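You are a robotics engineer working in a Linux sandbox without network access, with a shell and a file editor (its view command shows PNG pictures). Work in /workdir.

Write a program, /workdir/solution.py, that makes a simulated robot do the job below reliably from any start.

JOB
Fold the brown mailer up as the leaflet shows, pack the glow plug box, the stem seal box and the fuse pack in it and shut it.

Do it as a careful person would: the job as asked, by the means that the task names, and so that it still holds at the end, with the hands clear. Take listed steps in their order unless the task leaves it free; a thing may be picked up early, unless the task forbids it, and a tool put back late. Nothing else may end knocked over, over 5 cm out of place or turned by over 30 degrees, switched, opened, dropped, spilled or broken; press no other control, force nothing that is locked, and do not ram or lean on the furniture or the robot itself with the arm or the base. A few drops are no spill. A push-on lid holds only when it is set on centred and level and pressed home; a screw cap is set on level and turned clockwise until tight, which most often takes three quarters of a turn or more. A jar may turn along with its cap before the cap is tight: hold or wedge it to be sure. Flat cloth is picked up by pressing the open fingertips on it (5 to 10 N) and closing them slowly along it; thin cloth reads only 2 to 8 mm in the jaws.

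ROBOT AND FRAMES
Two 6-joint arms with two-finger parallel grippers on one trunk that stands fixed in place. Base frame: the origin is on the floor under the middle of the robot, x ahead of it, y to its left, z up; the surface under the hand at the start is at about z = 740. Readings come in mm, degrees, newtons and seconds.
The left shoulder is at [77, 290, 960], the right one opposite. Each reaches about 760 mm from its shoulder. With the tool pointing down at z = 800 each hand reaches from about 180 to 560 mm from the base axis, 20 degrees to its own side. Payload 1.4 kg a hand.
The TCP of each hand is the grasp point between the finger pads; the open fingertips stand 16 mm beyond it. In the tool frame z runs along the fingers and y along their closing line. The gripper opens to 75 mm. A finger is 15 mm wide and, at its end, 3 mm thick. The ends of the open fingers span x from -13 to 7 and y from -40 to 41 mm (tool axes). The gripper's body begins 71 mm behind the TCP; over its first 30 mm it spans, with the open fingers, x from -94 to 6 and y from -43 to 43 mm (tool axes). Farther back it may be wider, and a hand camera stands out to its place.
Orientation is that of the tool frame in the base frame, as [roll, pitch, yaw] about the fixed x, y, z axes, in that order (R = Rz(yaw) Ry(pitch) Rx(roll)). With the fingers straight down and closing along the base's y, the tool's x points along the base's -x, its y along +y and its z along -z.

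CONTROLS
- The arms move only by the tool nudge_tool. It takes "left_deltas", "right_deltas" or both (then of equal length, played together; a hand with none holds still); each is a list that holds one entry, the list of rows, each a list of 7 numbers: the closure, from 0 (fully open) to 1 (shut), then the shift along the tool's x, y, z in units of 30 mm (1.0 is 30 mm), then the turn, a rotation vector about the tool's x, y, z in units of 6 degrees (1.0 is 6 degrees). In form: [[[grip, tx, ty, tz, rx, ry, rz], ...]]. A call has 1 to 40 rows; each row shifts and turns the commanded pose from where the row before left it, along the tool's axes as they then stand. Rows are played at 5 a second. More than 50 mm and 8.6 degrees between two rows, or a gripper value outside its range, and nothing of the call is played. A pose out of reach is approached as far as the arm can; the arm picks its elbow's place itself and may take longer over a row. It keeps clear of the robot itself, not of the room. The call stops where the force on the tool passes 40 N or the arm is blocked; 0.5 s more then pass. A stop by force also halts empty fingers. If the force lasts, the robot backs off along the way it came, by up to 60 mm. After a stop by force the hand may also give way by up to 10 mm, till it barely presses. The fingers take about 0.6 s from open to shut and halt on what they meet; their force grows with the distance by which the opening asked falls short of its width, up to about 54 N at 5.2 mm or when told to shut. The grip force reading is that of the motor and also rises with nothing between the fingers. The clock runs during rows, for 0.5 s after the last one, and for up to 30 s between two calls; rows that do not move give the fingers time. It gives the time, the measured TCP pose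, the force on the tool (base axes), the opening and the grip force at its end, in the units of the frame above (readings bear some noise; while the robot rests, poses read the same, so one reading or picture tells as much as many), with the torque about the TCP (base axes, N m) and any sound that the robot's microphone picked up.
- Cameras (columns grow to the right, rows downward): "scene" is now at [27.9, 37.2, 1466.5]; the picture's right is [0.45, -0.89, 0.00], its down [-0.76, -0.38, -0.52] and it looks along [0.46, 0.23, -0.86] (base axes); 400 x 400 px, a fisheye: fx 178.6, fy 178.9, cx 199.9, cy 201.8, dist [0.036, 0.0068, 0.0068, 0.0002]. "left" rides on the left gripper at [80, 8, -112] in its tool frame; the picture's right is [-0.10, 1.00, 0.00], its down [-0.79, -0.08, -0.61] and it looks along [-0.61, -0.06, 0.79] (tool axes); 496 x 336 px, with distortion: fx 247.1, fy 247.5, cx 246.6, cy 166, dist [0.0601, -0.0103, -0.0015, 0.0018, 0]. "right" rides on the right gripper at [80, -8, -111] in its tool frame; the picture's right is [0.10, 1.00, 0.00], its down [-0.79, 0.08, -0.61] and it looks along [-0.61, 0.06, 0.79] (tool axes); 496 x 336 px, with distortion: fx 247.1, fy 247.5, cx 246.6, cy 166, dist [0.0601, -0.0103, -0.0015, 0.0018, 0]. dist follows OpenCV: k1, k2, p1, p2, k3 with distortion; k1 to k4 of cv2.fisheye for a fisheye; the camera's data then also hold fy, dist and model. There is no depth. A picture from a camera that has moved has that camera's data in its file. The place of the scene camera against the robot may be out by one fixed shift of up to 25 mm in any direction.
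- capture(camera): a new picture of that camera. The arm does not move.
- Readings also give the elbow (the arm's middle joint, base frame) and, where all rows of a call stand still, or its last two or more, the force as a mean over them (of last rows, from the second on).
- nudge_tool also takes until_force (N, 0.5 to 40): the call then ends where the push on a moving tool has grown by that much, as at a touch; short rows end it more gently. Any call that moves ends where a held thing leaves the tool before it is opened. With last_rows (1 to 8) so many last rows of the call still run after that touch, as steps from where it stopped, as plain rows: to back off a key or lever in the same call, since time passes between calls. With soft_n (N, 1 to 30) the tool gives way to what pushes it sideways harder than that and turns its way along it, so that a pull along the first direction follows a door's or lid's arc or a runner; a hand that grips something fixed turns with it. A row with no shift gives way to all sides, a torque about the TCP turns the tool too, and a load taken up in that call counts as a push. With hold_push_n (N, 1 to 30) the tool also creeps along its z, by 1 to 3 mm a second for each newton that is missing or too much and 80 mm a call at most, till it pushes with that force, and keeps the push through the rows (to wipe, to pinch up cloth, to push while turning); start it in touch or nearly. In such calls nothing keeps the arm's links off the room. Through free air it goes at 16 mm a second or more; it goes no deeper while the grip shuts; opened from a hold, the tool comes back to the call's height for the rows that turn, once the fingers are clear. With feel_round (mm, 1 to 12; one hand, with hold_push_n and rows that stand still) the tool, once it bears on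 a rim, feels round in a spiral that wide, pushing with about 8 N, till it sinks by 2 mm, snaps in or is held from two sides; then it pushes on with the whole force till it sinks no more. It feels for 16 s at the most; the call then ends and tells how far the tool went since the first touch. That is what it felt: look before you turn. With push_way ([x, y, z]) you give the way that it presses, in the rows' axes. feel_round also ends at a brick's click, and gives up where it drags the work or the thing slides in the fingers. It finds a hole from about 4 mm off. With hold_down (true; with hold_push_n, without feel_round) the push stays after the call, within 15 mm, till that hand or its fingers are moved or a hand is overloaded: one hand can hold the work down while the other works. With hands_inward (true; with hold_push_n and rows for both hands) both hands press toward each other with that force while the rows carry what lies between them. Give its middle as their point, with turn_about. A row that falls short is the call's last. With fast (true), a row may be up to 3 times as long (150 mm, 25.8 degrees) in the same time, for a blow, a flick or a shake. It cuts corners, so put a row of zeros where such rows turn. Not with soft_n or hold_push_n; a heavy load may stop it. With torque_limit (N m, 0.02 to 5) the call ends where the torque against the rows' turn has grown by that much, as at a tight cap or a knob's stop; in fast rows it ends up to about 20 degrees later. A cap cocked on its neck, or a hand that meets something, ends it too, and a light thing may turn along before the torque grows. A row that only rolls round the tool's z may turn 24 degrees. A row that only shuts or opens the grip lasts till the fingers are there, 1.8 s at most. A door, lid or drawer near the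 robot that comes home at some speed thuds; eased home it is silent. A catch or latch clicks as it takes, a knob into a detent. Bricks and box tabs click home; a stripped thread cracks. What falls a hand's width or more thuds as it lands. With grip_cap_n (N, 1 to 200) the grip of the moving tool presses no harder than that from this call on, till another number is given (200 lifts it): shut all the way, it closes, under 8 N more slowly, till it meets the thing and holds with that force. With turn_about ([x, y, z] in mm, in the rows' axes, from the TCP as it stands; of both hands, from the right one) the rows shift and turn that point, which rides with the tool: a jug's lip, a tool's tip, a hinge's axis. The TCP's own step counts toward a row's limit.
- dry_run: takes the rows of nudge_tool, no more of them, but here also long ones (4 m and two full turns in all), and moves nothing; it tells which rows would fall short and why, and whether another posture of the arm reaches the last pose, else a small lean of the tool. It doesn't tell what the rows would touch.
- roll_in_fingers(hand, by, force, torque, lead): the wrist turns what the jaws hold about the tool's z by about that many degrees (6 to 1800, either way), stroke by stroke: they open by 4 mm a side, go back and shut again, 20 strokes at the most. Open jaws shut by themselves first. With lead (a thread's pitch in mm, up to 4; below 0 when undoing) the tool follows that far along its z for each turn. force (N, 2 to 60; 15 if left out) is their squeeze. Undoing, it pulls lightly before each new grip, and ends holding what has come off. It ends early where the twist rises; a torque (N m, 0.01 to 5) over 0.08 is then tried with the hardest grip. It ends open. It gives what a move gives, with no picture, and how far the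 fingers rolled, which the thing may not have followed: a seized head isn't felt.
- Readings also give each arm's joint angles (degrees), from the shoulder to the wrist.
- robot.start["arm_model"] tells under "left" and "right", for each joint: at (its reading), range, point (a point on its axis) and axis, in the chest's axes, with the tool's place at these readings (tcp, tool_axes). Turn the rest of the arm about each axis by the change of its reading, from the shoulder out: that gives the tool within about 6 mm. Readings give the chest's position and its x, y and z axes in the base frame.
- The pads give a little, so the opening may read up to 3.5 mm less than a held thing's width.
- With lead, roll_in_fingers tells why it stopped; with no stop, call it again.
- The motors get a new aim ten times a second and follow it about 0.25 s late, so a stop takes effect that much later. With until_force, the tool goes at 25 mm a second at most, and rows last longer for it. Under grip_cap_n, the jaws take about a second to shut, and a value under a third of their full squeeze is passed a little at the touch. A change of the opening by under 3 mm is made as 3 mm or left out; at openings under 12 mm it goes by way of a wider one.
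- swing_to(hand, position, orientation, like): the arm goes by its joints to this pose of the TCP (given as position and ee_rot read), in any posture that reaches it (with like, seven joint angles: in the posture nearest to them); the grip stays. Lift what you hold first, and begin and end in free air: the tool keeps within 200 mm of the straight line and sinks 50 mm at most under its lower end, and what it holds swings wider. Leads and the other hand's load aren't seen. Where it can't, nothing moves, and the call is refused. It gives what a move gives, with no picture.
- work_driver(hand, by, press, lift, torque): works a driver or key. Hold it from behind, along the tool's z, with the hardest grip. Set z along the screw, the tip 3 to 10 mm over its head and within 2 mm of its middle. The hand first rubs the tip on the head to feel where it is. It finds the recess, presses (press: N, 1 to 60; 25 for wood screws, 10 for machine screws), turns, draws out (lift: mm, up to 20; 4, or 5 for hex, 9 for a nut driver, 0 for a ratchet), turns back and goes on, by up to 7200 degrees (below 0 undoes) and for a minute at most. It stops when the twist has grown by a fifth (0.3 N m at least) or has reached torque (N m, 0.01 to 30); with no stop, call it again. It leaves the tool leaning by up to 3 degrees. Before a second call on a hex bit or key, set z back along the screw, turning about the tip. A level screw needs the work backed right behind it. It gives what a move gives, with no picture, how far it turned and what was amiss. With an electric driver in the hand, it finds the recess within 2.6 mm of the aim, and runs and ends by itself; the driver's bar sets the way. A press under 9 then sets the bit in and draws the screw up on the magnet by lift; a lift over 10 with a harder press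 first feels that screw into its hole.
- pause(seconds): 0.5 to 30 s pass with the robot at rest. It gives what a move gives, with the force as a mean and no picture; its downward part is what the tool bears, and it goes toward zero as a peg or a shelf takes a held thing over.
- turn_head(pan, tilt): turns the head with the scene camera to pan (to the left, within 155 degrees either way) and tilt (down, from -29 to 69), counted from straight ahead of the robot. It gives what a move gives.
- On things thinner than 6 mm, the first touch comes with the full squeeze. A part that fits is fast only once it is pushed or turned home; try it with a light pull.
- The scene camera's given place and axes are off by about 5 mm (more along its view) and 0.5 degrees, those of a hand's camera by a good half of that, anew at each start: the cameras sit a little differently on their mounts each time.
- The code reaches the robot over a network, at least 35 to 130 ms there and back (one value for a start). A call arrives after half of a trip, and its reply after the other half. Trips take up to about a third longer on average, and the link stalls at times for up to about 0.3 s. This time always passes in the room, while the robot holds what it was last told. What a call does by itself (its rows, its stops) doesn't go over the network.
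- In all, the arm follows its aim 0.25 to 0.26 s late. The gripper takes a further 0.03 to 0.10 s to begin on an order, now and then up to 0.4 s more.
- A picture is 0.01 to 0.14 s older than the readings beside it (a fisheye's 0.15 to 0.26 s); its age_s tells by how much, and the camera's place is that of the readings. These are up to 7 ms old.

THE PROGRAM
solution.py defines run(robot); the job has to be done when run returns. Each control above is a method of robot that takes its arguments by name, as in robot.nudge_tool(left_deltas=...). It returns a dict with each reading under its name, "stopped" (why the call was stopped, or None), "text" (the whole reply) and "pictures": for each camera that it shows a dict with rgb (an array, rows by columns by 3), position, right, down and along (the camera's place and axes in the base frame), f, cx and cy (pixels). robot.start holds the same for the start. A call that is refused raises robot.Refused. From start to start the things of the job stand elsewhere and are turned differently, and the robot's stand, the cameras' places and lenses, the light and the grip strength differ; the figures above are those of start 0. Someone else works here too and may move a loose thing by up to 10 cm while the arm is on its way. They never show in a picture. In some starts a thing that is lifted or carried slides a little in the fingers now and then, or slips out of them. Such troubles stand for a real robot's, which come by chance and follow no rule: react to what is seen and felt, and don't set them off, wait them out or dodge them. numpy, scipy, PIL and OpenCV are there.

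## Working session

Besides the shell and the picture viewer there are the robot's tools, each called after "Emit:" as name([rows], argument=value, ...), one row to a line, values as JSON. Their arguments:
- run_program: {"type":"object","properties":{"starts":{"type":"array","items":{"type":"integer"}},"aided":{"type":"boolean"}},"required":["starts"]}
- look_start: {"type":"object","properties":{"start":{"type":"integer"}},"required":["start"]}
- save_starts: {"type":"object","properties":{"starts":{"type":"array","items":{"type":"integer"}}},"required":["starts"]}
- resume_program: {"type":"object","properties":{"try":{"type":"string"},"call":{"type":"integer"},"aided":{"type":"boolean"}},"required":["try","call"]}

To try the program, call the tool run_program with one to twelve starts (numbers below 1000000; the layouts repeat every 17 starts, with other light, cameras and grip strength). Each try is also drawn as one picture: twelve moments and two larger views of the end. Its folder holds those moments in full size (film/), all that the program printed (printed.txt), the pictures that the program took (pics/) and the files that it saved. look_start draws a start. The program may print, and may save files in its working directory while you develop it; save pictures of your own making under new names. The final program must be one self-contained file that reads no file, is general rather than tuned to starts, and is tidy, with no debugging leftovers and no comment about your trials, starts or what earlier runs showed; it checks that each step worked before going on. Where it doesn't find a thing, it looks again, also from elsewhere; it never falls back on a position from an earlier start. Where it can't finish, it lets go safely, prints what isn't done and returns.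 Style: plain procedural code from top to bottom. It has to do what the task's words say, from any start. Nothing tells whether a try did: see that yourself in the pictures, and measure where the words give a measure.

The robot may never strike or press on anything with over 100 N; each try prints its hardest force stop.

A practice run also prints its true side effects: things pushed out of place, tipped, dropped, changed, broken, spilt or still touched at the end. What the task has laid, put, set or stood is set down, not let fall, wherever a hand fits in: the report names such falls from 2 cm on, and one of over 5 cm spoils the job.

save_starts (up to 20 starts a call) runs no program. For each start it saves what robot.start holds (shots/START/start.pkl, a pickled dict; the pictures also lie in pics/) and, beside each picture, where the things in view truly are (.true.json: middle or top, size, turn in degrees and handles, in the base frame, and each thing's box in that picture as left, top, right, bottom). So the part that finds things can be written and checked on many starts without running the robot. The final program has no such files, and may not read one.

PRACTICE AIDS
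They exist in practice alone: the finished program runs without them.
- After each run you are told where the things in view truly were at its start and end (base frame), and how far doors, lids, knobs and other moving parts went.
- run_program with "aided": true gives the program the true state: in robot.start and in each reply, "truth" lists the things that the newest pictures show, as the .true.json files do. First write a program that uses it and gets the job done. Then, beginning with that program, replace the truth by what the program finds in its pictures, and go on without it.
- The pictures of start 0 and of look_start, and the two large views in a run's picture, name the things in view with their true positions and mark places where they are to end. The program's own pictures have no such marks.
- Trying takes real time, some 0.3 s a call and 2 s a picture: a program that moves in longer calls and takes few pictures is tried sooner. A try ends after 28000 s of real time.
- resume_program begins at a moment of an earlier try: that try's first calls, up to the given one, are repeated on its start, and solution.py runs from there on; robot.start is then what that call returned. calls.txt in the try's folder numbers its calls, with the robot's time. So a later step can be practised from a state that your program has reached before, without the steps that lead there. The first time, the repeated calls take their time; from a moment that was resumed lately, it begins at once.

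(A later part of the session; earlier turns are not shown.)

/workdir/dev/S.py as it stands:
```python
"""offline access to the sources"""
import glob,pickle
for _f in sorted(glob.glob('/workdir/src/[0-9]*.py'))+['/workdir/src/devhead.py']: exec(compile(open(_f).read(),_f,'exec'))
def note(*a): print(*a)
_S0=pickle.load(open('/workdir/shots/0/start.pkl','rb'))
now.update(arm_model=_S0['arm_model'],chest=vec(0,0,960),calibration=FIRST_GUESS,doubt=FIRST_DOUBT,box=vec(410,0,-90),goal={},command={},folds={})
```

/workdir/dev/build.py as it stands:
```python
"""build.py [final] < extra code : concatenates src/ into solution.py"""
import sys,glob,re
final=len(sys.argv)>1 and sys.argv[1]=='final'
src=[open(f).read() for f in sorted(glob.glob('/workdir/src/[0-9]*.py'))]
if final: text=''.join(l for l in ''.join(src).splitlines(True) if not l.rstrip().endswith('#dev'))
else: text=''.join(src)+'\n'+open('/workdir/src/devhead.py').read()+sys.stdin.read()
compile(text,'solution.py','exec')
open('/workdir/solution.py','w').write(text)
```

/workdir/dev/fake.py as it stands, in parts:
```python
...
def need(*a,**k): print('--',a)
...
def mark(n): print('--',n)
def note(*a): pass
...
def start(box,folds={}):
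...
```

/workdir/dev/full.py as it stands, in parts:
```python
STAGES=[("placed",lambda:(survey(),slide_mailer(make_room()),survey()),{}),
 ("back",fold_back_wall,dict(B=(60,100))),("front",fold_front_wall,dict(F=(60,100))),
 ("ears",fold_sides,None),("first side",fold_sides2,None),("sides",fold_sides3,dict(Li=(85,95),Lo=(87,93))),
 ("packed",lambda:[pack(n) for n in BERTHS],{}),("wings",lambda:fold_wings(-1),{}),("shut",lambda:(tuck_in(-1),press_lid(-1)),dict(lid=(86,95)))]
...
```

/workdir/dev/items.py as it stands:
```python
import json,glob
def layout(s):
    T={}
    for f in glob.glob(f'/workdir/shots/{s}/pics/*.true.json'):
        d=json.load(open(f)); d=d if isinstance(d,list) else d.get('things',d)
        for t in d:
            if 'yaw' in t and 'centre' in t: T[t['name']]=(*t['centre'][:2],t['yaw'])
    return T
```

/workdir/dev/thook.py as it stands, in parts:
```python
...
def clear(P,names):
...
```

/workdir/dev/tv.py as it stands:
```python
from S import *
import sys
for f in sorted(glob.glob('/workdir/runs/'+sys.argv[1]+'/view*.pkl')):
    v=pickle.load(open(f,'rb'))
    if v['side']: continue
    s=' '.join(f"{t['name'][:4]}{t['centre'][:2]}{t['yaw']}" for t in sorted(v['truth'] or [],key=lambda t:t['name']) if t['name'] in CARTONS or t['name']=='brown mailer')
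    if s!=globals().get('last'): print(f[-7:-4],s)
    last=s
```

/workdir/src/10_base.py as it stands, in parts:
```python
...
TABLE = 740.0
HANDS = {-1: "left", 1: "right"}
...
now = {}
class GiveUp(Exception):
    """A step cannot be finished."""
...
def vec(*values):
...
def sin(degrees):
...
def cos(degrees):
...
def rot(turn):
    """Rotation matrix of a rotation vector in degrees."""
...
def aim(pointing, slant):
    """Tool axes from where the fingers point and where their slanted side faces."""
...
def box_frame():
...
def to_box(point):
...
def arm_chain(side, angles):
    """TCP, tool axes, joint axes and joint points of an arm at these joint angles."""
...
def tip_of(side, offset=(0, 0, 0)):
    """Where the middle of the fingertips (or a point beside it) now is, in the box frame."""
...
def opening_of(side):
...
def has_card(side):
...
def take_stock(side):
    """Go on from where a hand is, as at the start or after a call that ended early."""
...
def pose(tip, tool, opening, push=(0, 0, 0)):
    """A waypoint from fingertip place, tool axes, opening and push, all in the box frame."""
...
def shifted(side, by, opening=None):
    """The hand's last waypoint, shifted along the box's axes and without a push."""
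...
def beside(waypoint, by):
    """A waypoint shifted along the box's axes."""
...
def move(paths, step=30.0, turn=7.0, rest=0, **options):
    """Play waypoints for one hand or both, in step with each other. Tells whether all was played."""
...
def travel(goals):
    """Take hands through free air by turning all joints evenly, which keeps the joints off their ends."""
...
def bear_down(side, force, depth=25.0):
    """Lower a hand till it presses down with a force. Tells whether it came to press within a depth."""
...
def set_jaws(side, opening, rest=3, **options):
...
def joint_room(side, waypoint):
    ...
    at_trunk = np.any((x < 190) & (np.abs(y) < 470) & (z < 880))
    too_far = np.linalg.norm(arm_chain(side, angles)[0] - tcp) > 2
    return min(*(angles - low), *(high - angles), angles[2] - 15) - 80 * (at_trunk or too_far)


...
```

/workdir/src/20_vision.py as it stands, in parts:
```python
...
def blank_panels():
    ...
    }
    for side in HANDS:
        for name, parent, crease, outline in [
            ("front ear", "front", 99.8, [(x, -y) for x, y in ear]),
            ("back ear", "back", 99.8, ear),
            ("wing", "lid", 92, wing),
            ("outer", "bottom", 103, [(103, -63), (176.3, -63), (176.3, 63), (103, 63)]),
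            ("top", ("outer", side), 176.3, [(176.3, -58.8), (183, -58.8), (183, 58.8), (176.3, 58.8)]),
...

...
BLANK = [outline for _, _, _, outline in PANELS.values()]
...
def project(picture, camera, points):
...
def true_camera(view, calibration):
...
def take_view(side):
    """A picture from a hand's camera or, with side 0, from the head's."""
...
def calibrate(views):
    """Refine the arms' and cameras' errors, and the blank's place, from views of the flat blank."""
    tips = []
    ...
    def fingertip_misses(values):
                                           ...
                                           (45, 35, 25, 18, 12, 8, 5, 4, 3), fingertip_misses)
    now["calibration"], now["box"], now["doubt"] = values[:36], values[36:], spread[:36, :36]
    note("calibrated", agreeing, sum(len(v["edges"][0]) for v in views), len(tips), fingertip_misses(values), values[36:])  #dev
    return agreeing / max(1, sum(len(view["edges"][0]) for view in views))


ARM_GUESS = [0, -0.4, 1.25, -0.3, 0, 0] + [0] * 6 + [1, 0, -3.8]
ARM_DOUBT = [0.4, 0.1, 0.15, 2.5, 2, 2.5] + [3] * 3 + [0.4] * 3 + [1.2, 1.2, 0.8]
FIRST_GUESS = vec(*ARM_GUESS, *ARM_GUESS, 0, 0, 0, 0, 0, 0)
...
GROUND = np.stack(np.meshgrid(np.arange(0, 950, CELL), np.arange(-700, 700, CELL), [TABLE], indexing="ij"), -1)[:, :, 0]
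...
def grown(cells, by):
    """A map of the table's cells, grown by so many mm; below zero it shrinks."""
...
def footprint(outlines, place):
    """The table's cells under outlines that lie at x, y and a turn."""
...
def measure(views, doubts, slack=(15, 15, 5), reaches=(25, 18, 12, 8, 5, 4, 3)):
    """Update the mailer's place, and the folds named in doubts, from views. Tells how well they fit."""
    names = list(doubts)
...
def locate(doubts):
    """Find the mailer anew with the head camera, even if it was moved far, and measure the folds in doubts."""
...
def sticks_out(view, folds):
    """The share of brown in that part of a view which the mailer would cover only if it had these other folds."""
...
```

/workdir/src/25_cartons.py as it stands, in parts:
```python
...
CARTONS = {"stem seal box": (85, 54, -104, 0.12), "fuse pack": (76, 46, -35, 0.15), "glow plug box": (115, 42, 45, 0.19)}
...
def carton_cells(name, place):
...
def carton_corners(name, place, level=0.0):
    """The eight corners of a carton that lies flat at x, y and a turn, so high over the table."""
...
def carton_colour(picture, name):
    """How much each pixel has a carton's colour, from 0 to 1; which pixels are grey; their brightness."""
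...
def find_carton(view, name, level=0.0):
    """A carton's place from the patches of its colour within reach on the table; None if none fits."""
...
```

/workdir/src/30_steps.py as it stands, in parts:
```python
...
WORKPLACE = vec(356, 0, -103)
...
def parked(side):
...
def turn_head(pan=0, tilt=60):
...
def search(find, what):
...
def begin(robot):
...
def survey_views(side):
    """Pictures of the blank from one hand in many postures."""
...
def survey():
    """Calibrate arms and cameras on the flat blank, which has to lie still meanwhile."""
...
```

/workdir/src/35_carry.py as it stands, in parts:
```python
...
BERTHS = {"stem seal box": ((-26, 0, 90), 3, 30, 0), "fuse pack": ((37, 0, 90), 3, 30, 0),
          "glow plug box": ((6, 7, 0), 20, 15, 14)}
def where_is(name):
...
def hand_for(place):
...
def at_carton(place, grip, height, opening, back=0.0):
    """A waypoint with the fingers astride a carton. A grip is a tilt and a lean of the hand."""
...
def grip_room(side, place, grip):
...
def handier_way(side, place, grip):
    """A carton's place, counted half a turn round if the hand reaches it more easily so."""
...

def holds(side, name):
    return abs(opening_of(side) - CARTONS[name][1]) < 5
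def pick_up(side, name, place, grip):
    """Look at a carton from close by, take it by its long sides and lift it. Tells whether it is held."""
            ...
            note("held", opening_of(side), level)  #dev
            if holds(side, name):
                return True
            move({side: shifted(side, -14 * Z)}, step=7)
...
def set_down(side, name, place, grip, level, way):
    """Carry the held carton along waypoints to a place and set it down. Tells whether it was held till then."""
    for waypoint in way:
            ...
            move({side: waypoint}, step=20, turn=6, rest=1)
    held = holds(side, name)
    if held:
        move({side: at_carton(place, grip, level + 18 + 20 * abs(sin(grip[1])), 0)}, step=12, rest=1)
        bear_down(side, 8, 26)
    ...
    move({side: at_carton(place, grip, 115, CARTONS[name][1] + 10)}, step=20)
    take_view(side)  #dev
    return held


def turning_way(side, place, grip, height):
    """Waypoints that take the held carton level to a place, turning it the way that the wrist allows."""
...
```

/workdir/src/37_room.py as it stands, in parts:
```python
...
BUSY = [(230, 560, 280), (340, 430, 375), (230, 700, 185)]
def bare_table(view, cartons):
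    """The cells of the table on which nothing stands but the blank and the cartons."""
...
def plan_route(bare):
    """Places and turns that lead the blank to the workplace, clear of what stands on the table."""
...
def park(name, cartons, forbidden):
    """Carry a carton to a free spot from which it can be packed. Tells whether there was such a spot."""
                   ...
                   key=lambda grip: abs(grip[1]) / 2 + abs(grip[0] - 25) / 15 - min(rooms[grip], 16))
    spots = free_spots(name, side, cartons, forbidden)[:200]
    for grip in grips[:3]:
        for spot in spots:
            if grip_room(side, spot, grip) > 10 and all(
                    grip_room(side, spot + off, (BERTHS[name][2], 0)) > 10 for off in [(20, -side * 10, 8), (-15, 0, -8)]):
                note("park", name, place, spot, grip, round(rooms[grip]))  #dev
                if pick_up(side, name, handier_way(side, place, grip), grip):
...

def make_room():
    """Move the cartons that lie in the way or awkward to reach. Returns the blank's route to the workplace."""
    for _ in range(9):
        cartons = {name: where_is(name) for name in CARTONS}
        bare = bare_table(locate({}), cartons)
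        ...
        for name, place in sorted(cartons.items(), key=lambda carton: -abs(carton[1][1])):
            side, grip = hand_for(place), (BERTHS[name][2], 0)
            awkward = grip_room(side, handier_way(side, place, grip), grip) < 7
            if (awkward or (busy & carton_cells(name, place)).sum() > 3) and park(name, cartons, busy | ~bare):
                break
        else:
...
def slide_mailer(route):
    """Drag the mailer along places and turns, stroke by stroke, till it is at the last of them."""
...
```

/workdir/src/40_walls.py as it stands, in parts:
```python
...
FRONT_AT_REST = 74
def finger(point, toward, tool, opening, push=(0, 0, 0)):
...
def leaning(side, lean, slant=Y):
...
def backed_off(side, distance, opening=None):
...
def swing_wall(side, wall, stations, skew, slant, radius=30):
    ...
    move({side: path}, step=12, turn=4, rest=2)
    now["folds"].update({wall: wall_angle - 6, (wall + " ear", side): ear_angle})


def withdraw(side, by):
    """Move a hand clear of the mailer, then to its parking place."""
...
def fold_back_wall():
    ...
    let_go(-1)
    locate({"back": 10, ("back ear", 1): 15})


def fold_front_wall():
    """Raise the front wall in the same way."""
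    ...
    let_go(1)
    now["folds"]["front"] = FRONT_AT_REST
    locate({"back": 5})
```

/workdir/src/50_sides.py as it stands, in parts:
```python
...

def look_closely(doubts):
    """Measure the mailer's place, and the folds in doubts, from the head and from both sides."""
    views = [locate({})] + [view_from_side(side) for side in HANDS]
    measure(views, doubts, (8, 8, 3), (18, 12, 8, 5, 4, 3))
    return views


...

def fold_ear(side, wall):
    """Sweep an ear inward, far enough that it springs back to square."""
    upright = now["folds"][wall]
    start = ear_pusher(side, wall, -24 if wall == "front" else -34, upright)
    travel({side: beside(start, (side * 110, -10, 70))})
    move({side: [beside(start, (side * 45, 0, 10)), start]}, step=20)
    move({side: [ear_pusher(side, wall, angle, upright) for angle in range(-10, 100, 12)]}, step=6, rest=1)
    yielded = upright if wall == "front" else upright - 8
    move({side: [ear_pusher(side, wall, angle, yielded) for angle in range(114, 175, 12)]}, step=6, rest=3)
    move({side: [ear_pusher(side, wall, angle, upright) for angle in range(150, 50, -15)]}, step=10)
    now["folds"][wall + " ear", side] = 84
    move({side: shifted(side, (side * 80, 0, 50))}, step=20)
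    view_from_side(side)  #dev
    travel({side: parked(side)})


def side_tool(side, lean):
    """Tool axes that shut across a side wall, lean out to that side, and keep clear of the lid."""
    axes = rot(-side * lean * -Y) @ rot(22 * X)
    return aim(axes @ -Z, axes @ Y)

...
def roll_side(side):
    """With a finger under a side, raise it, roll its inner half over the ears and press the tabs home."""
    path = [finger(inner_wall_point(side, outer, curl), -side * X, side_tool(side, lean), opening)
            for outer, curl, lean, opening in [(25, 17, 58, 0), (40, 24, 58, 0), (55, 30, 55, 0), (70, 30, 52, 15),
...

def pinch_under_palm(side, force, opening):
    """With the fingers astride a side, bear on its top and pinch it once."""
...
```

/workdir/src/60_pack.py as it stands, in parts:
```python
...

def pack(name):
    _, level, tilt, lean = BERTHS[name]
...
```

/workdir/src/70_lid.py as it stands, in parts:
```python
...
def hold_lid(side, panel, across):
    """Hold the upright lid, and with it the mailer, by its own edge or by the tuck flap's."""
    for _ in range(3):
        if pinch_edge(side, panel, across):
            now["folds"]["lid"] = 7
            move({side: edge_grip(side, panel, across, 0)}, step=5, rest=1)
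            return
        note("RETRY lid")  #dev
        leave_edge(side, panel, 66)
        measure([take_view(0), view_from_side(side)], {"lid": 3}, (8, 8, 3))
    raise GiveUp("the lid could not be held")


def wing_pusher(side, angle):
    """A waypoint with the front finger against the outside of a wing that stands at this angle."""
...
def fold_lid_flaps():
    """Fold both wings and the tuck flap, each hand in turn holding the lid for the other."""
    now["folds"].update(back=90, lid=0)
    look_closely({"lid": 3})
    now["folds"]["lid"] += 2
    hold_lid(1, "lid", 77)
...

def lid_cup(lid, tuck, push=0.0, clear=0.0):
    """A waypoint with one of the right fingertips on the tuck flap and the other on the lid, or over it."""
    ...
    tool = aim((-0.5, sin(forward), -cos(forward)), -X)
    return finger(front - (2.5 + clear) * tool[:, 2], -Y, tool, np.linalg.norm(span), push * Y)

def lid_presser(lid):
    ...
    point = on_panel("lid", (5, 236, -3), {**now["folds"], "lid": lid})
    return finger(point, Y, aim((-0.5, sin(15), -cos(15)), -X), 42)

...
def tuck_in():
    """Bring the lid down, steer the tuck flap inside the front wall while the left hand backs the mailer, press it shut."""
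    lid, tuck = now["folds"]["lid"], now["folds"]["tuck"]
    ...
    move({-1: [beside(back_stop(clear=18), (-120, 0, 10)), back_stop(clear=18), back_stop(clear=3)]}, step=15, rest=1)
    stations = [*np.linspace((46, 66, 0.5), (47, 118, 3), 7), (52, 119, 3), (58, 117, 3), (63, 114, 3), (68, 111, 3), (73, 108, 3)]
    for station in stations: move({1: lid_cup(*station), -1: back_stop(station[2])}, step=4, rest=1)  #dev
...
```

```bash
cd /workdir/dev; cat troom.py; grep -E "^park|^carton|^set|MARK" ../runs/062_start1735/log.txt | head -8 | cut -c1-150; python3 tv.py 062_start1735 | head -5; ls ../shots | head -30 | tr '\n' ' '
```

```text
from fake import *
import S as _S, sys
from items import layout
LEAF={10:(570,130),3:(630,140),14:(570,220),4:(750,250),9:(640,200),12:(600,280),11:(600,200)}
EDGE={1:-470,7:-470,11:-480,12:-480,4:-520,15:-510,2:-510}
tiles=[]
for s in map(int,sys.argv[1:]):
    T=layout(s);T.setdefault('glow plug box',(420,330,0));C={n:vec(*T[n]) for n in CARTONS}
    print('## layout',s);start(T['brown mailer']);lf=LEAF.get(s,(650,280))
    x,y=GROUND[...,0],GROUND[...,1];B=(x>230)&(y>EDGE.get(s,-560))&(y<560)&~((x>lf[0])&(y>lf[1]))&~((x>750)&(y<-350))|grown(footprint(BLANK,now['box']),20)
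    _S.where_is=lambda n:C[n].copy();_S.bare_table=lambda *a:B;_S.locate=lambda d:None;_S.holds=lambda *a:True;_S.fit_carton=lambda v,n,p,t:(p,1,1)
    _S.truth=lambda n:None;_S.note=lambda *a:a[0]=="grip" and print("   ",a[1],round(a[2]));_S.bear_down=lambda s,f,d=0:move({s:shifted(s,(-14)*Z)})
    _S.note=lambda *a:a[0]=='park' and (print(a[1][:4],*a[2:],end='; '),C.update({a[1]:a[3]}))
    route=make_room();_,_,_,busy=DEV['plan'];print(' route',route[0],len(route),'max y',np.abs(route[:,1]).max())
    bad=[n for n in C if (busy&carton_cells(n,C[n])).any()]
    if bad: print(' STILL IN WAY',bad)
    slide_mailer(route)
    im=np.dstack([B*90+busy*60]*3).astype(np.uint8)
    for n,c in zip(C,[(0,255,0),(0,255,255),(0,0,255)]): im[carton_cells(n,vec(*T[n]))]=np.array(c)//2;im[carton_cells(n,C[n])]=c
    im[footprint(BLANK,vec(*T['brown mailer']))]=(60,120,180)
    im=np.ascontiguousarray(im[::-1,::-1][25:-25]);cv2.putText(im,str(s),(3,18),0,.7,(0,255,255),2);tiles.append(im)
while len(tiles)%4: tiles.append(tiles[0]*0)
cv2.imwrite('/workdir/tmp/m.png',np.vstack([np.hstack(tiles[i:i+4]) for i in range(0,len(tiles),4)]))
park glow plug box [552.  466.3 108.8] [520. 380.   0.] (30, -11) 18
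carton glow plug box [551.  464.3 105. ] 0.76 0.98 [550.0, 467.0, 748.0] 105.0
set [-247.1  153.     7.3] 43.2 {'name': 'glow plug box', 'centre': [520.0, 382.0, 748.0], 'size': [115.0, 42.0, 17.0], 'yaw': 1.0, 'tilt': 0, 'foot_t
=== MARK placed t 220.9 (358,11,-104) own [ 356.   11. -104.]
=== MARK back t 316.4 (399,3,-89) B=73 Rbe=11 own [400.   2. -88.]
=== MARK front t 425.2 (372,2,-91) F=73 B=69 Rfe=4 Rbe=11 own [373.   0. -91.]
=== MARK ears t 607.5 (381,2,-90) F=74 Lbe=89 Lfe=88 B=55 Rfe=87 Ro=39 Rbe=92 own [381.   0. -90.]
=== MARK first side t 708.0 (387,5,-89) F=88 Lbe=89 Lfe=87 B=88 Rfe=90 Ro=90 Rbe=90 Rt=91 Ri=88 own [388.   5. -90.]
000 brow[351.0, 146.0]-94.0 fuse[372.0, -223.0]-124.0 glow[550.0, 467.0]105.0 stem[529.0, -115.0]175.0
025 brow[351.0, 146.0]-94.0 fuse[372.0, -223.0]-124.0 glow[520.0, 382.0]1.0 stem[529.0, -115.0]175.0
029 brow[356.0, 53.0]-110.0 fuse[372.0, -223.0]-124.0 glow[520.0, 382.0]1.0 stem[500.0, -194.0]160.0
030 brow[358.0, 11.0]-104.0 fuse[382.0, -228.0]-110.0 glow[520.0, 382.0]1.0 stem[500.0, -214.0]165.0
050 brow[374.0, 13.0]-92.0 glow[520.0, 382.0]1.0 stem[514.0, -211.0]170.0
0 1 10 11 12 13 14 15 16 2 3 4 5 6 7 8 9 
```

```bash
cd /workdir; python3 - <<'EOF'
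import re
def sub(f,a,b,n=1):
    s=open(f).read();assert s.count(a)>=1,(f,a);open(f,'w').write(s.replace(a,b) if n==0 else s.replace(a,b,n))
sub('src/10_base.py',"arm_chain(side, angles)[0] - tcp) > 2\n","arm_chain(side, angles)[0] - tcp) > 8\n")
sub('src/37_room.py','''    for grip in grips[:3]:
        for spot in spots:
            if grip_room(side, spot, grip) > 10 and all(
                    grip_room(side, spot + off, (BERTHS[name][2], 0)) > 10 for off in [(20, -side * 10, 8), (-15, 0, -8)]):
''','''    for margin, grip in [(margin, grip) for margin in (10, 3) for grip in grips[:3]]:
        for spot in spots:
            nearby = [spot + margin * vec(*off) for off in [(2, -side, 0.8), (-1.5, 0, -0.8)]]
            if grip_room(side, spot, grip) > margin and all(
                    grip_room(side, near, (BERTHS[name][2], 0)) > margin for near in nearby):
''')
EOF
cat > dev/troom2.py <<'EOF'
"""make_room on the real first head views of runs"""
from fake import *
import S as _S, sys,time
for d in sorted(glob.glob('/workdir/runs/'+sys.argv[1])):
    V=[pickle.load(open(f,'rb')) for f in sorted(glob.glob(d+'/view*.pkl'))[:24]]
    v=[v for v in V[19:] if not v['side']][0];now.update(v['now']);start(now['box'])
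    T={t['name']:vec(*t['centre'][:2],t['yaw']) for w in V[::-1] for t in w['truth'] or [] if t['name'] in CARTONS}
    T0={t['name']:vec(*t['centre'][:2],t['yaw']) for w in V[:20] for t in w['truth'] or [] if t['name'] in CARTONS};T.update(T0);C=dict(T)
    B=bare_table(v,C)
    _S.where_is=lambda n:C[n].copy();_S.bare_table=lambda *a:B;_S.pick_up=lambda *a:False;_S.travel=lambda *a:0
    _S.note=lambda *a:a[0]=='park' and (print(' ',a[1][:4],*a[2:],end=';'),C.update({a[1]:a[3]}))
    print(d[-4:],end='');t=time.time()
    try: make_room()
    except GiveUp as e: print(e)
    busy=DEV['plan'][3];print(' IN WAY',[n for n in C if (busy&carton_cells(n,C[n])).sum()>3],round(time.time()-t))
EOF
cd dev; python3 troom2.py '062*'
```

```text
1735  glow [550. 467. 105.] [520. 380.   0.] (15, -6) 16;  fuse [ 372. -223. -124.] [ 500. -380.    0.] (30, 0) 33;  stem [ 529. -115.  175.] [ 620. -380.    0.] (30, 0) 56; IN WAY [] 7
1737  stem [ 400. -398. -130.] [ 460. -460.    0.] (30, 0) 34;  fuse [ 609. -204. -109.] [ 580. -440.    0.] (45, 0) 24; IN WAY [] 5
1738  fuse [ 646. -327.  -59.] [ 560. -380.    0.] (45, 0) 33; IN WAY [] 4
1742  fuse [ 590. -376. -101.] [ 520. -400.  -30.] (30, -11) 20;  glow [ 445.  345. -122.] [500. 380.   0.] (30, 0) 45;  stem [ 462. -306.   48.] [ 400. -420.    0.] (30, 0) 48; IN WAY [] 7
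1746  stem [ 427. -347.  145.] [ 500. -380.    0.] (30, 0) 44;  fuse [437. -41.   5.] [ 380. -420.    0.] (30, 0) 53; IN WAY ['glow plug box'] 121
1748  fuse [ 433. -377.   91.] [ 500. -380.    0.] (30, 0) 27;  glow [408. 364. -72.] [500. 380.   0.] (30, 0) 21;  stem [ 298. -200.  104.] [ 620. -380.    0.] (30, 0) 18; IN WAY [] 3
1749  stem [ 356. -239. -144.] [ 500. -380.    0.] (30, 0) 27;  fuse [ 495. -126.  -36.] [ 380. -420.    0.] (30, 0) 36; IN WAY [] 3
1750  fuse [ 419. -292.  106.] [ 500. -360.    0.] (30, 0) 27; IN WAY [] 1
```

```bash
cd /workdir/dev; python3 tv.py 062_start1746 | head -4; grep -E "^park" ../runs/062_start1746/log.txt; cat > t.py <<'EOF'
from fake import *
import S as _S
d='/workdir/runs/062_start1746'
V=[pickle.load(open(f,'rb')) for f in sorted(glob.glob(d+'/view*.pkl'))[:24]]
v=[v for v in V[19:] if not v['side']][0];now.update(v['now']);start(now['box'])
C={n:find_carton(v,n) for n in CARTONS};print(C)
C={t['name']:vec(*t['centre'][:2],t['yaw']) for w in V[::-1] for t in w['truth'] or [] if t['name'] in CARTONS};print(C)
B=bare_table(v,C);route=plan_route(B);print(route[[0,len(route)//2,-1]])
busy = grown(np.any([footprint(BLANK, place) for place in [now["box"], *route]], 0), 12)
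for nearest, farthest, half_width in BUSY: busy |= (GROUND[..., 0] > nearest) & (GROUND[..., 0] < farthest) & (np.abs(GROUND[..., 1]) < half_width)
im=np.dstack([B*90+busy*60]*3).astype(np.uint8)
for n,c in zip(C,[(0,255,0),(0,255,255),(0,0,255)]): im[carton_cells(n,C[n])]=c
im[footprint(BLANK,now['box'])]=(60,120,180)
cv2.imwrite('/workdir/tmp/a.png',np.hstack([cv2.resize(im[::-1,::-1],(590,400)),v['picture']['rgb'][...,::-1]]))
EOF
python3 t.py
```

```text
000 brow[419.0, 242.0]-123.0 fuse[437.0, -41.0]5.0 glow[305.0, 460.0]-52.0 stem[427.0, -347.0]145.0
025 brow[419.0, 242.0]-123.0 fuse[437.0, -41.0]5.0 glow[305.0, 460.0]-52.0 stem[509.0, -381.0]179.0
031 brow[419.0, 242.0]-123.0 fuse[386.0, -424.0]0.0 glow[305.0, 460.0]-52.0 stem[509.0, -381.0]179.0
035 brow[377.0, 181.0]-118.0 fuse[386.0, -424.0]0.0 glow[305.0, 460.0]-52.0 stem[509.0, -381.0]179.0
park stem seal box [ 418.9 -345.9  151.5] [ 500. -380.    0.] (30, 0) 40
park fuse pack [430.8 -38.7  11. ] [ 380. -420.    0.] (30, 0) 56
{'stem seal box': array([ 418.9, -345.9,  151.5]), 'fuse pack': array([430.8, -38.7,  11. ]), 'glow plug box': array([303.6, 460.7, 131. ])}
{'glow plug box': array([305., 460., -52.]), 'stem seal box': array([ 427., -347.,  145.]), 'fuse pack': array([437., -41.,   5.])}
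[[ 416.  240. -123.]
 [ 356.  120.  -93.]
 [ 356.    0. -103.]]
```

View /workdir/tmp/a.png

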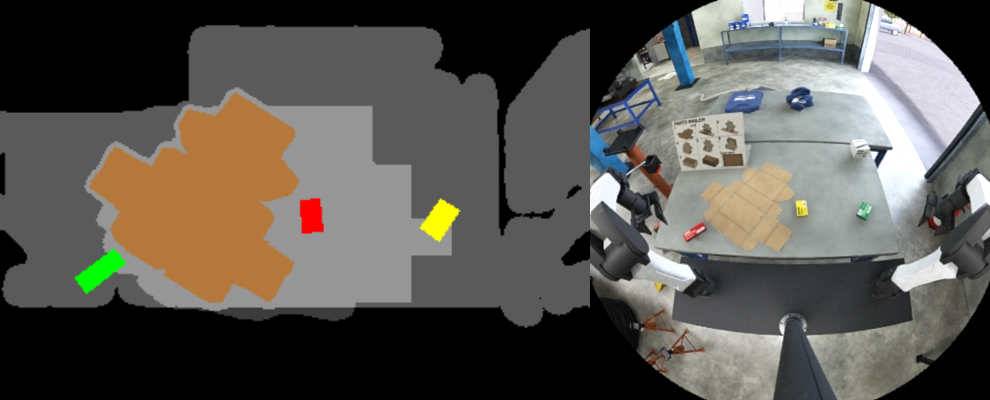

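```bash
cd /workdir/dev; grep -h "^calibrated" ../runs/062*/log.txt | awk '{printf "%.2f(%d) ", $2/$3,$4}'; echo; grep -c "short by" ../runs/062*/log.txt | sed 's/.*start//' | tr '\n' ' '; grep -h "out of reach" ../runs/062*/log.txt | awk '{print $2}' | sort | uniq -c; grep -h "force on the tool" ../runs/062*/log.txt | awk '{print $2}' | sort | uniq -c
cat > t.py <<'EOF'
from S import *
for d in sorted(glob.glob('/workdir/runs/062*')):
    out=[];V=[pickle.load(open(f,'rb')) for f in sorted(glob.glob(d+'/view*.pkl'))]
    for a,v in zip(V,V[1:]):
        fo=v['now']['folds']
        if v['side'] or v['now'].get('mark') not in('placed','back') or a['side'] or not fo.get('back',0)>60: continue
        now.update(v['now'])
        if v['now']['mark']=='placed' and ('back ear',-1) in fo: out.append(f"B{fo['back']:.0f} {sticks_out(a,{'back':35}):.2f}")
        if 'front' in fo: out.append(f"F{fo['front']:.0f} {sticks_out(a,{'front':25}):.2f}")
    print(d[-4:],out)
v=V[[i for i,v in enumerate(V) if v['now'].get('mark')=='placed'][0]];now.update(v['now']);now['folds']={'back':72};print(sticks_out(v,{'back':35}));now['folds']={'front':74};print(sticks_out(v,{'front':25}))
EOF
python3 t.py
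```

```text
0.61(2) 0.63(2) 0.58(2) 0.61(2) 0.68(2) 0.67(2) 0.59(2) 0.60(2) 0.60(2) 0.55(2) 0.56(2) 0.60(2) 0.54(2) 0.56(2) 0.62(2) 0.63(2) 
1735/log.txt:14 1737/log.txt:0 1738/log.txt:0 1742/log.txt:2 1746/log.txt:0 1748/log.txt:0 1749/log.txt:0 1750/log.txt:0      13 pick_up
      1 set_down
      2 sweep_wing
      9 bear_down
      1 move
      2 pinch_unde
      4 seat_tabs
1735 ['B75 0.00', 'F74 0.00', 'F74 0.00']
1737 ['B75 0.00', 'F74 0.00', 'F74 0.00']
1738 ['B75 0.00', 'F74 0.00', 'F74 0.00']
1742 ['B76 0.00', 'F74 0.00', 'F74 0.00']
1746 ['B76 0.00', 'F74 0.00', 'F74 0.00']
1748 ['B76 0.00', 'F74 0.00', 'F74 0.00']
1749 ['B76 0.00', 'F74 0.00', 'F74 0.00']
1750 ['B76 0.00', 'F74 0.00', 'F74 0.00']
0.0
0.8415213946117274
```

```bash
cd /workdir; grep -h -o "heard: .*" runs/062*/log.txt | sort | uniq -c; python3 - <<'EOF'
def sub(f,a,b):
    s=open(f).read();assert s.count(a)==1,(f,a,s.count(a));open(f,'w').write(s.replace(a,b))
# ---- base
sub('src/10_base.py','''        let_slip = re.search(r"in row (\\d+).*left the tool", reading["text"])
        if let_slip:
            reached = steps[first + int(let_slip[1]) - 1]
            return move({**idle, **{side: own[reached:] for side, own in goals.items()}}, step, turn, rest, **options)
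        assert not DEV.get("strict", 0)  #dev
        if any(goal[3].any() for goal in idle.values()):
''','''        let_slip = re.search(r"in row (\\d+).*left the tool", reading["text"])
        short = re.search(r"row (\\d+):.*short by ([\\d.]+) mm and ([\\d.]+) deg", reading["text"])
        if short and (float(short[2]) > 30 or float(short[3]) > 12):
            raise GiveUp("a hand cannot reach far enough")
        if let_slip or short:
            reached = steps[first + int((let_slip or short)[1]) - 1] + (not let_slip)
            if reached <= steps[-1]:
                return move({**idle, **{side: own[reached:] for side, own in goals.items()}}, step, turn, rest, **options)
        if any(goal[3].any() for goal in idle.values()):
''')
sub('src/10_base.py','import re\nfrom functools','import re\nfrom contextlib import suppress\nfrom functools')
# ---- steps
sub('src/30_steps.py','''    for side in HANDS:
        take_stock(side)
    turn_head()
    move({side: parked(side) for side in HANDS}, step=45, rest=2)
    now["box"] = search(find_blank, "flat mailer")
''','''    for side in HANDS:
        take_stock(side)
''')
sub('src/30_steps.py','''    for _ in range(3):
        views = [locate({})]
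        first = now["box"].copy()
        for side in HANDS:
            views += survey_views(side)
        locate({})
        if np.abs(now["box"] - first).max() < 3:
            return calibrate(views)
    raise GiveUp("the flat mailer does not lie still")
''','''    for _ in range(3):
        views = [locate({})]
        first = now["box"].copy()
        for side in HANDS:
            views += survey_views(side)
        locate({})
        if np.abs(now["box"] - first).max() < 3 and calibrate(views):
            return
        note("RETRY survey")  #dev
        now["box"] = search(find_blank, "flat mailer")
    raise GiveUp("the flat mailer could not be measured")
''')
sub('src/20_vision.py','''    now["calibration"], now["box"], now["doubt"] = values[:36], values[36:], spread[:36, :36]
    note("calibrated", agreeing, sum(len(v["edges"][0]) for v in views), len(tips), fingertip_misses(values), values[36:])  #dev
    return agreeing / max(1, sum(len(view["edges"][0]) for view in views))
''','''    note("calibrated", agreeing, sum(len(v["edges"][0]) for v in views), len(tips), fingertip_misses(values), values[36:])  #dev
    fits = agreeing > 0.3 * sum(len(view["edges"][0]) for view in views)
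    if fits:
        now["calibration"], now["box"], now["doubt"] = values[:36], values[36:], spread[:36, :36]
    return fits
''')
sub('src/20_vision.py','''errors, and the blank's place, from views of the flat blank."""''','''errors and the blank's place from views of it. Tells whether they fit."""''')
sub('src/20_vision.py',''' from views. Tells how well they fit."""''',''' from views."""''')
sub('src/20_vision.py','''  #dev
    return agreeing / max(1, sum(len(view["edges"][0]) for view in views))
''','''  #dev
''')
# ---- cartons
open('src/25_cartons.py','a').write('''

def lies_at(view, name, place, level):
    """Whether a view shows a carton's colour where its top would be at a place."""
    own = carton_colour(view["picture"], name)[0]
    top = project(view["picture"], true_camera(view, now["calibration"]), carton_corners(name, place, level)[4:])
    face = cv2.fillPoly(np.zeros(own.shape, np.uint8), [np.int32(top)], 1)
    return np.sum(own * face) > 0.2 * face.sum() + 20
''')
sub('src/35_carry.py','''    take_view(side)  #dev
''','')
sub('src/35_carry.py','''def holds(side, name):''','''def hard_to_pack(name, place):
    side, grip = hand_for(place), (BERTHS[name][2], 0)
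    return grip_room(side, handier_way(side, place, grip), grip) < 7


def holds(side, name):''')
sub('src/37_room.py','''def make_room():
    """Move the cartons that lie in the way or awkward to reach. Returns the blank's route to the workplace."""
    for _ in range(9):
        cartons = {name: where_is(name) for name in CARTONS}''','''def make_room(names):
    """Move the cartons that lie in the way or awkward to reach. Returns the blank's route to the workplace."""
    for _ in range(9):
        cartons = {name: where_is(name) for name in names}''')
sub('src/37_room.py','''            side, grip = hand_for(place), (BERTHS[name][2], 0)
            awkward = grip_room(side, handier_way(side, place, grip), grip) < 7
            if (awkward or (busy & carton_cells(name, place)).sum() > 3) and park(name, cartons, busy | ~bare):
''','''            in_the_way = (busy & carton_cells(name, place)).sum() > 3
            if (in_the_way or hard_to_pack(name, place)) and park(name, cartons, busy | ~bare):
''')
sub('src/37_room.py','forbidden)[:200]','forbidden)[:150]')
open('src/37_room.py','a').write('''

def lay_blank_ready():
    """Find the blank, clear the cartons out of its way and slide it to where both hands can work on it."""
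    turn_head()
    move({side: parked(side) for side in HANDS}, step=45, rest=2)
    now["box"] = search(find_blank, "flat mailer")
    survey()
    slide_mailer(make_room(CARTONS))
    survey()
''')
# ---- walls
sub('src/40_walls.py','''    now["folds"].update({wall: wall_angle - 6, (wall + " ear", side): ear_angle})
''','''    now["folds"].update({wall: wall_angle - 6, (wall + " ear", side): ear_angle})
    if not has_card(side):
        raise GiveUp(f"the {wall} wall slipped out of the fingers")
''')
sub('src/40_walls.py','''    locate({"back": 10, ("back ear", 1): 15})
''','''    locate({"back": 10, ("back ear", 1): 15})
    if now["folds"]["back"] < 50:
        raise GiveUp("the back wall does not stay up")
''')
sub('src/40_walls.py','''    now["folds"]["front"] = FRONT_AT_REST
    locate({"back": 5})
''','''    now["folds"]["front"] = FRONT_AT_REST
    if sticks_out(locate({"back": 5}), {"front": 25}) > 0.6:
        raise GiveUp("the front wall does not stay up")
''')
# ---- sides
sub('src/50_sides.py','''def look_closely(doubts):
    """Measure the mailer's place, and the folds in doubts, from the head and from both sides."""
    views = [locate({})] + [view_from_side(side) for side in HANDS]
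    measure(views, doubts, (8, 8, 3), (18, 12, 8, 5, 4, 3))
    return views
''','''def view_from_above(side, along):
    """A picture of the mailer from a hand high over one of its sides; the hand is parked again after it."""
    travel({side: pose((side * 170, along, 200), leaning(side, 20, -side * X), 75)})
    view = take_view(side)
    travel({side: parked(side)})
    return view


def look_closely(doubts):
    """Measure the mailer's place, and the folds in doubts, from the head and from both sides."""
    measure([locate({})] + [view_from_side(side) for side in HANDS], doubts, (8, 8, 3), (18, 12, 8, 5, 4, 3))
''')
s=open('src/50_sides.py').read()
a=s.index('def fold_ear(side, wall):');b=s.index('def side_tool')
s=s[:a]+'''def fold_ear(side, wall):
    """Sweep an ear inward, far enough that it springs back to square."""
    upright = now["folds"][wall]
    outside, yielded, seen_from = (-24, upright, 60) if wall == "front" else (-34, upright - 8, -70)
    start = ear_pusher(side, wall, outside, upright)
    for _ in range(3):
        travel({side: beside(start, (side * 110, -10, 70))})
        move({side: [beside(start, (side * 45, 0, 10)), start]}, step=20)
        move({side: [ear_pusher(side, wall, angle, upright) for angle in range(-10, 100, 12)]}, step=6, rest=1)
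        move({side: [ear_pusher(side, wall, angle, yielded) for angle in range(114, 175, 12)]}, step=6, rest=3)
        move({side: [ear_pusher(side, wall, angle, upright) for angle in range(150, 50, -15)]}, step=10)
        now["folds"][wall + " ear", side] = 84
        move({side: shifted(side, (side * 80, 0, 50))}, step=20)
        if sticks_out(view_from_above(side, seen_from), {(wall + " ear", side): 15}) < 0.5:
            return
        note("RETRY ear")  #dev
    raise GiveUp(f"an ear of the {wall} wall could not be folded in")


'''+s[b:]
s=s.replace('''    """With a finger under a side, raise it, roll its inner half over the ears and press the tabs home."""
''','''    """With a finger under a side, raise it and roll its inner half over the ears."""
    now["clicks"] = 0
''')
a=s.index('def pinch_under_palm')
s=s[:a]+'''def straddle_side(side):
    """Squeeze a rolled side flat, then set the palm on its top, with the fingers astride it."""
    level, palm, middle = side_tool(side, -2), rot(35 * X) @ aim(-Z, Y), side * 99.7
    move({side: [pose((side * 86, -8, 26), level, 36), pose((side * 85, -8, 12), level, 39)]}, step=4, rest=1)
    move({side: [pose((side * (105 - opening / 2), -8, 12), level, opening) for opening in (33, 27, 21, 15)]}, step=2)
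    move({side: pose((middle, -8, 12), level, 0)}, step=3, rest=4)
    now["box"][:2] += box_frame()[1][:2, 0] * (tip_of(side)[0] - middle)
    move({side: pose((middle, -8, 12), level, 22)}, rest=2)
    move({side: [pose((middle, -4, 24), level, 22), pose((middle, 18, 28), palm, 22), pose((middle, 18, 18), palm, 15)]},
         step=6, turn=4, rest=1)
    bear_down(side, 9)


def pinch_under_palm(side, resting, depth, opening):
    """Press the palm deeper than where it rests on a side, and pinch the side once."""
    move({side: beside(resting, -depth * Z)}, rest=1)
    set_jaws(side, opening, 4)
    set_jaws(side, 15, 2)


def seat_tabs(side):
    """Pinch a side under the palm till its tabs find their slots and press them home. Tells whether they clicked."""
    resting = now["goal"][side]
    for depth, opening in [(depth, opening) for depth in (0, 2, 4) for opening in (8, 9, 6, 0)]:
        if now["clicks"] < 2:
            pinch_under_palm(side, resting, depth, opening)
    for _ in range(2):
        pinch_under_palm(side, resting, 5.5, 0)
    move({side: resting})
    return now["clicks"] > 0


def leave_side(side):
    move({side: shifted(side, 11 * Z, 30)}, step=5, rest=1)
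    move({side: backed_off(side, 75)}, step=15)
    withdraw(side, (side * 80, 0, 30))


def fold_ears():
    """Fold in the ears of each side while the other hand holds the front wall, and start the right side up."""
    for side in HANDS:
        hold_front(-side, NEAR_PLACE)
        fold_ear(side, "front")
        measure([take_view(0)], {"back": 10})
        fold_ear(side, "back")
        if side > 0:
            scoop_side(side)
            raise_side(side)
        release_front(-side)
        locate({"back": 10, ("outer", 1): 10} if side > 0 else {"back": 10})


def lock_right_side():
    """Roll the right side in while the left hand keeps both walls upright."""
    hold_front(1, NEAR_PLACE, 50, 15)
    clamp_ears(-1)
    release_front(1)
    low = side_tool(1, 58)
    travel({1: pose((290, -8, 90), low, 0)})
    move({1: [pose((280, -8, 28), low, 0), pose((225, -8, 28), low, 0)]}, step=15)
    roll_side(1)
    set_jaws(-1, 60)
    straddle_side(1)
    if not seat_tabs(1):
        note("RETRY seat")  #dev
        set_jaws(-1, 50)
        if not seat_tabs(1):
            raise GiveUp("the tabs of the right side do not click in")
    leave_side(1)
    move({-1: shifted(-1, (-12, -8, 24))}, step=10)
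    withdraw(-1, (-80, -15, 40))
    locate({"back": 5})


def lock_left_side():
    hold_front(1, FAR_PLACE, 58, 22)
    scoop_side(-1)
    roll_side(-1)
    straddle_side(-1)
    if not (seat_tabs(-1) or seat_tabs(-1)):
        raise GiveUp("the tabs of the left side do not click in")
    leave_side(-1)
    release_front(1)
    locate({"back": 5})


def keep_in_place():
    """Slide the folded mailer back to its place if it has been shifted."""
    locate({})
    miss = now["box"] - FAR_PLACE
    if np.hypot(*miss[:2]) > 25 or abs(miss[2]) > 8:
        note("RETRY place", now["box"])  #dev
        look_closely({})
        travel({-1: parked(-1)})
        hold_front(1, FAR_PLACE, 58, 22)
        release_front(1)
        locate({})
'''
open('src/50_sides.py','w').write(s)
# ---- pack
s=open('src/60_pack.py').read()
s=s[:s.index('def pack(name)')]+'''def in_mailer(place):
    return np.all(np.abs(to_box(vec(*place[:2], TABLE))[:2]) < (90, 75))


def put_in(name, place):
    """Take a carton from the table and set it down in the mailer. Tells whether it is seen lying there."""
    _, level, tilt, lean = BERTHS[name]
    side, grip = hand_for(place), (tilt, 0)
    berth = berth_of(name, side)
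    outside = berth + box_frame()[1] @ (side * 240, -15, 0)
    done = pick_up(side, name, handier_way(side, place, grip), grip)
    if done:
        way, grip = turning_way(side, outside, grip, 45), (tilt, -side * lean)
        way += [at_carton(stop, grip, 108, 0) for stop in (outside, berth)]
        set_down(side, name, berth, grip, level, way)
        done = lies_at(take_view(side), name, berth, level)
        move({side: at_carton(outside, grip, 130, 75)}, step=25)
    travel({side: parked(side)})
    return done


def pack_cartons():
    waiting = list(BERTHS)
    for _ in range(10):
        keep_in_place()
        place = where_is(waiting[0])
        if not in_mailer(place) and hard_to_pack(waiting[0], place):
            make_room(waiting)
            place = where_is(waiting[0])
        if in_mailer(place) or put_in(waiting[0], place):
            waiting.pop(0)
        else: note("RETRY pack")  #dev
        if not waiting:
            return
    raise GiveUp(f"the {waiting[0]} could not be put in")
'''
open('src/60_pack.py','w').write(s)
sub('src/35_carry.py',''' and set it down. Tells whether it was held till then."""''',''' and set it down there, unless it is lost on the way."""''')
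sub('src/35_carry.py','''    held = holds(side, name)
    if held:
''','''    if holds(side, name):
''')
sub('src/35_carry.py','''    return held
''','')
# ---- lid
sub('src/70_lid.py','''def lid_cup(lid, tuck, push=0.0, clear=0.0):''','''def lid_cup(lid, tuck, inward=0.0, down=0.0, clear=0.0):''')
sub('src/70_lid.py','''np.linalg.norm(span), push * Y)''','''np.linalg.norm(span), (0, inward, -down))''')
sub('src/70_lid.py','''    return finger(point, Y, aim((-0.5, sin(15), -cos(15)), -X), 42)''','''    return finger(point, Y, aim((-0.5, sin(15), -cos(15)), -X), 42, -2.5 * Z)''')
sub('src/70_lid.py','''    now["folds"].update(back=90, lid=0)
''','''    now["folds"].update(back=90, lid=0)
    keep_in_place()
''')
s=open('src/70_lid.py').read()
a=s.index('    stations = [*np.linspace((46')
s=s[:a]+'''    stations = [*np.linspace((46, 66, 0.5, 0), (47, 117, 3, 0), 7), *np.linspace((52, 117, 2.5, 2), (72, 107, 1.5, 3), 5)]
    for station in stations:
        move({1: lid_cup(*station), -1: back_stop(station[2])}, step=4, rest=1)
    move({1: lid_presser(82), -1: back_stop(clear=15)}, step=4, turn=5)
    move({-1: [shifted(-1, (-120, 0, 10)), shifted(-1, (-170, -15, 25))]}, step=15)
    travel({-1: parked(-1)})


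def press_lid():
    move({1: [lid_presser(86), lid_presser(90)]}, step=4, rest=1)
    bear_down(1, 12, 18)
    set_jaws(1, 42)
    move({1: shifted(1, 30 * Z)}, step=5, rest=2)
    move({1: [shifted(1, (0, -30, 60)), shifted(1, (130, -30, 80))]}, step=20)
    now["folds"].update(lid=90, tuck=90)


def shut_lid():
    for _ in range(3):
        tuck_in()
        press_lid()
        view = view_from_above(1, 0)
        note("open", [round(sticks_out(view, {"lid": lid, "tuck": 56}), 2) for lid in (25, 54)])  #dev
        if max(sticks_out(view, {"lid": lid, "tuck": 56}) for lid in (25, 54)) < 0.3:
            return
        note("RETRY shut")  #dev
        now["folds"].update(lid=50, tuck=56)
        look_closely({"lid": 8, "tuck": 5})
        travel({-1: parked(-1)})
    raise GiveUp("the lid does not stay shut")
'''
s=s.replace('''Bring the lid down, steer the tuck flap inside the front wall while the left hand backs the mailer, press it shut.''','''Bring the lid down and steer the tuck flap inside the front wall, while the left hand backs the mailer.''')
open('src/70_lid.py','w').write(s)
open('src/90_run.py','w').write('''

# ---------------------------------------------------------------- the job

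STEPS = {
    "lay the flat mailer ready": lay_blank_ready,
    "raise the back wall": fold_back_wall,
    "raise the front wall": fold_front_wall,
    "fold the ears in": fold_ears,
    "lock the right side": lock_right_side,
    "lock the left side": lock_left_side,
    "pack the cartons": pack_cartons,
    "fold the flaps of the lid": fold_lid_flaps,
    "shut the lid": shut_lid,
}


def let_go_safely(side):
    """Set down a carton if the hand has one, open the fingers and draw them clear."""
    take_stock(side)
    if now["goal"][side][2] == 0 and opening_of(side) > 30:
        bear_down(side, 8, 130)
    set_jaws(side, min(opening_of(side) + 20, 75), grip_cap_n=200)
    if tip_of(side)[2] < 200:
        move({side: backed_off(side, 70)}, step=15)
    withdraw(side, (side * 60, 0, 20))


def run(robot):
    begin(robot)
    undone = list(STEPS)
    try:
        while undone:
            STEPS[undone[0]]()
            undone.pop(0)
        print("The mailer is folded, packed and shut.")
    except (GiveUp, robot.Refused) as reason:
        for side in HANDS:
            with suppress(GiveUp, robot.Refused):
                let_go_safely(side)
        print(f"Stopped: {reason}. Not done: {', '.join(undone)}.")
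''')
open('dev/full.py','w').write('''STAGES=list(zip(["placed","back","front","ears","first side","sides","packed","flaps","shut"],STEPS.values(),
 [{},dict(B=(60,100)),dict(F=(60,100)),dict(Lfe=(75,105),Lbe=(75,105),Rfe=(75,105),Rbe=(75,105)),dict(Ri=(85,95),Ro=(87,93)),dict(Li=(85,95),Lo=(87,93)),{},{},dict(lid=(86,95))]))
def run(robot):
  try:
    if robot.start["t"]>1: todo=STAGES[[s[0] for s in STAGES].index(resumed(robot))+1:]
    else: begin(robot);todo=STAGES
    for name,do,ranges in todo:
        do()
        need(name,**ranges)
        if name==STOP: break
  except GiveUp as e:
    note("!!! GAVE UP",e);take_view(0);mark("gave up")
    for side in HANDS:
        with suppress(GiveUp,robot.Refused): let_go_safely(side)
''')
EOF
cat dev/tall.py
```

```text
      8 heard: click, click
import fake,S,sys
from fake import *
def sl(r): now['box']=r[-1].copy()
S.slide_mailer=sl
start(WORKPLACE)
for s in HANDS: survey_views(s)
fold_back_wall();now['folds'].update({'back':68,('back ear',1):0,('back ear',-1):0});fold_front_wall();now['folds'].update({'front':75,('front ear',1):0});now['box']=vec(float(sys.argv[1]),0,-91)
fold_sides();now['folds']['back']=55;fold_sides2();fold_sides3();fold_wings(-1);tuck_in(-1);press_lid(-1)
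```

```bash
cd /workdir/dev; cat > tall.py <<'EOF'
import fake,S,sys
from fake import *
def sl(r): now['box']=r[-1].copy()
S.slide_mailer=sl;S.sticks_out=lambda *a:0;S.seat_tabs=lambda s:True
start(WORKPLACE)
fold_back_wall();now['folds'].update({'back':68,('back ear',1):0,('back ear',-1):0});fold_front_wall();now['folds'].update({'front':75,('front ear',1):0});now['box']=vec(372,0,-91)
print('-- ears');fold_ears();now['folds']['back']=55;print('-- right');lock_right_side();print('-- left');lock_left_side();print('-- flaps');fold_lid_flaps();now['folds'].update(lid=4,tuck=48)
_tp=S.lid_cup
def tp(l,t,*a,**k):
    r=_tp(l,t,*a,**k);now['folds'].update(lid=l,tuck=t);return r
S.lid_cup=tp
print('-- shut');shut_lid()
EOF
python3 tall.py | grep -E "^--|view_from|press_lid|leave_side|fold_ear|Error| m-?[0-9]| gap|LEAF" | cut -c1-150
```

```text
-- ears
fold_ear:79  l front ear-:5fin+
fold_ear:80  l front:0fin- front ear-:6fin-
fold_ear:81  l front:3fin- front ear-:5fin-
fold_ear:78  l LEAF(23, 'body')
fold_ear:79  l back ear-:3fin-
fold_ear:80  l front ear-:6body wing-:0body
fold_ear:81  l front ear-:6body wing-:0body
fold_ear:79  r front ear+:5fin-
fold_ear:80  r front:0fin+ front ear+:6fin+
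fold_ear:81  r front:3fin+ front ear+:5fin+
fold_ear:79  r back ear+:3fin+
fold_ear:80  r front ear+:6body wing+:0body
fold_ear:81  r front ear+:6body wing+:0body
-- right
leave_side:202  r top+:6body
-- left
straddle_side:172  l front ear-:0fin+ outer-:0fin+ top-:0fin+ inner-:4fin+ back ear-:1fin+ gap47
leave_side:202  l top-:6body
-- flaps
pinch_edge:20  l m8j3
fold_wing:57  r m7j5
fold_wing:58  r m8j5 wing+:0body
fold_wing:59  r m7j5 wing+:0body
set_jaws:300  r m7j5 lid:0fin- wing+:0fin-
set_jaws:300  r m7j5 wing+:0body
crease_tuck_flap:78  l m5j3 tuck:0fin+
crease_tuck_flap:80  l m5j3 tuck:0fin-
-- shut
press_lid:140  r lid:0fin- tuck:2fin-
press_lid:143  r lid:3fin- tuck:5fin-
```

```bash
cd /workdir
(echo 'STOP=None'; cat dev/full.py) | python3 dev/build.py; cp -r src bak/src_070; python3 -m pyflakes solution.py 2>/dev/null | head
```

```text
(no output)
```

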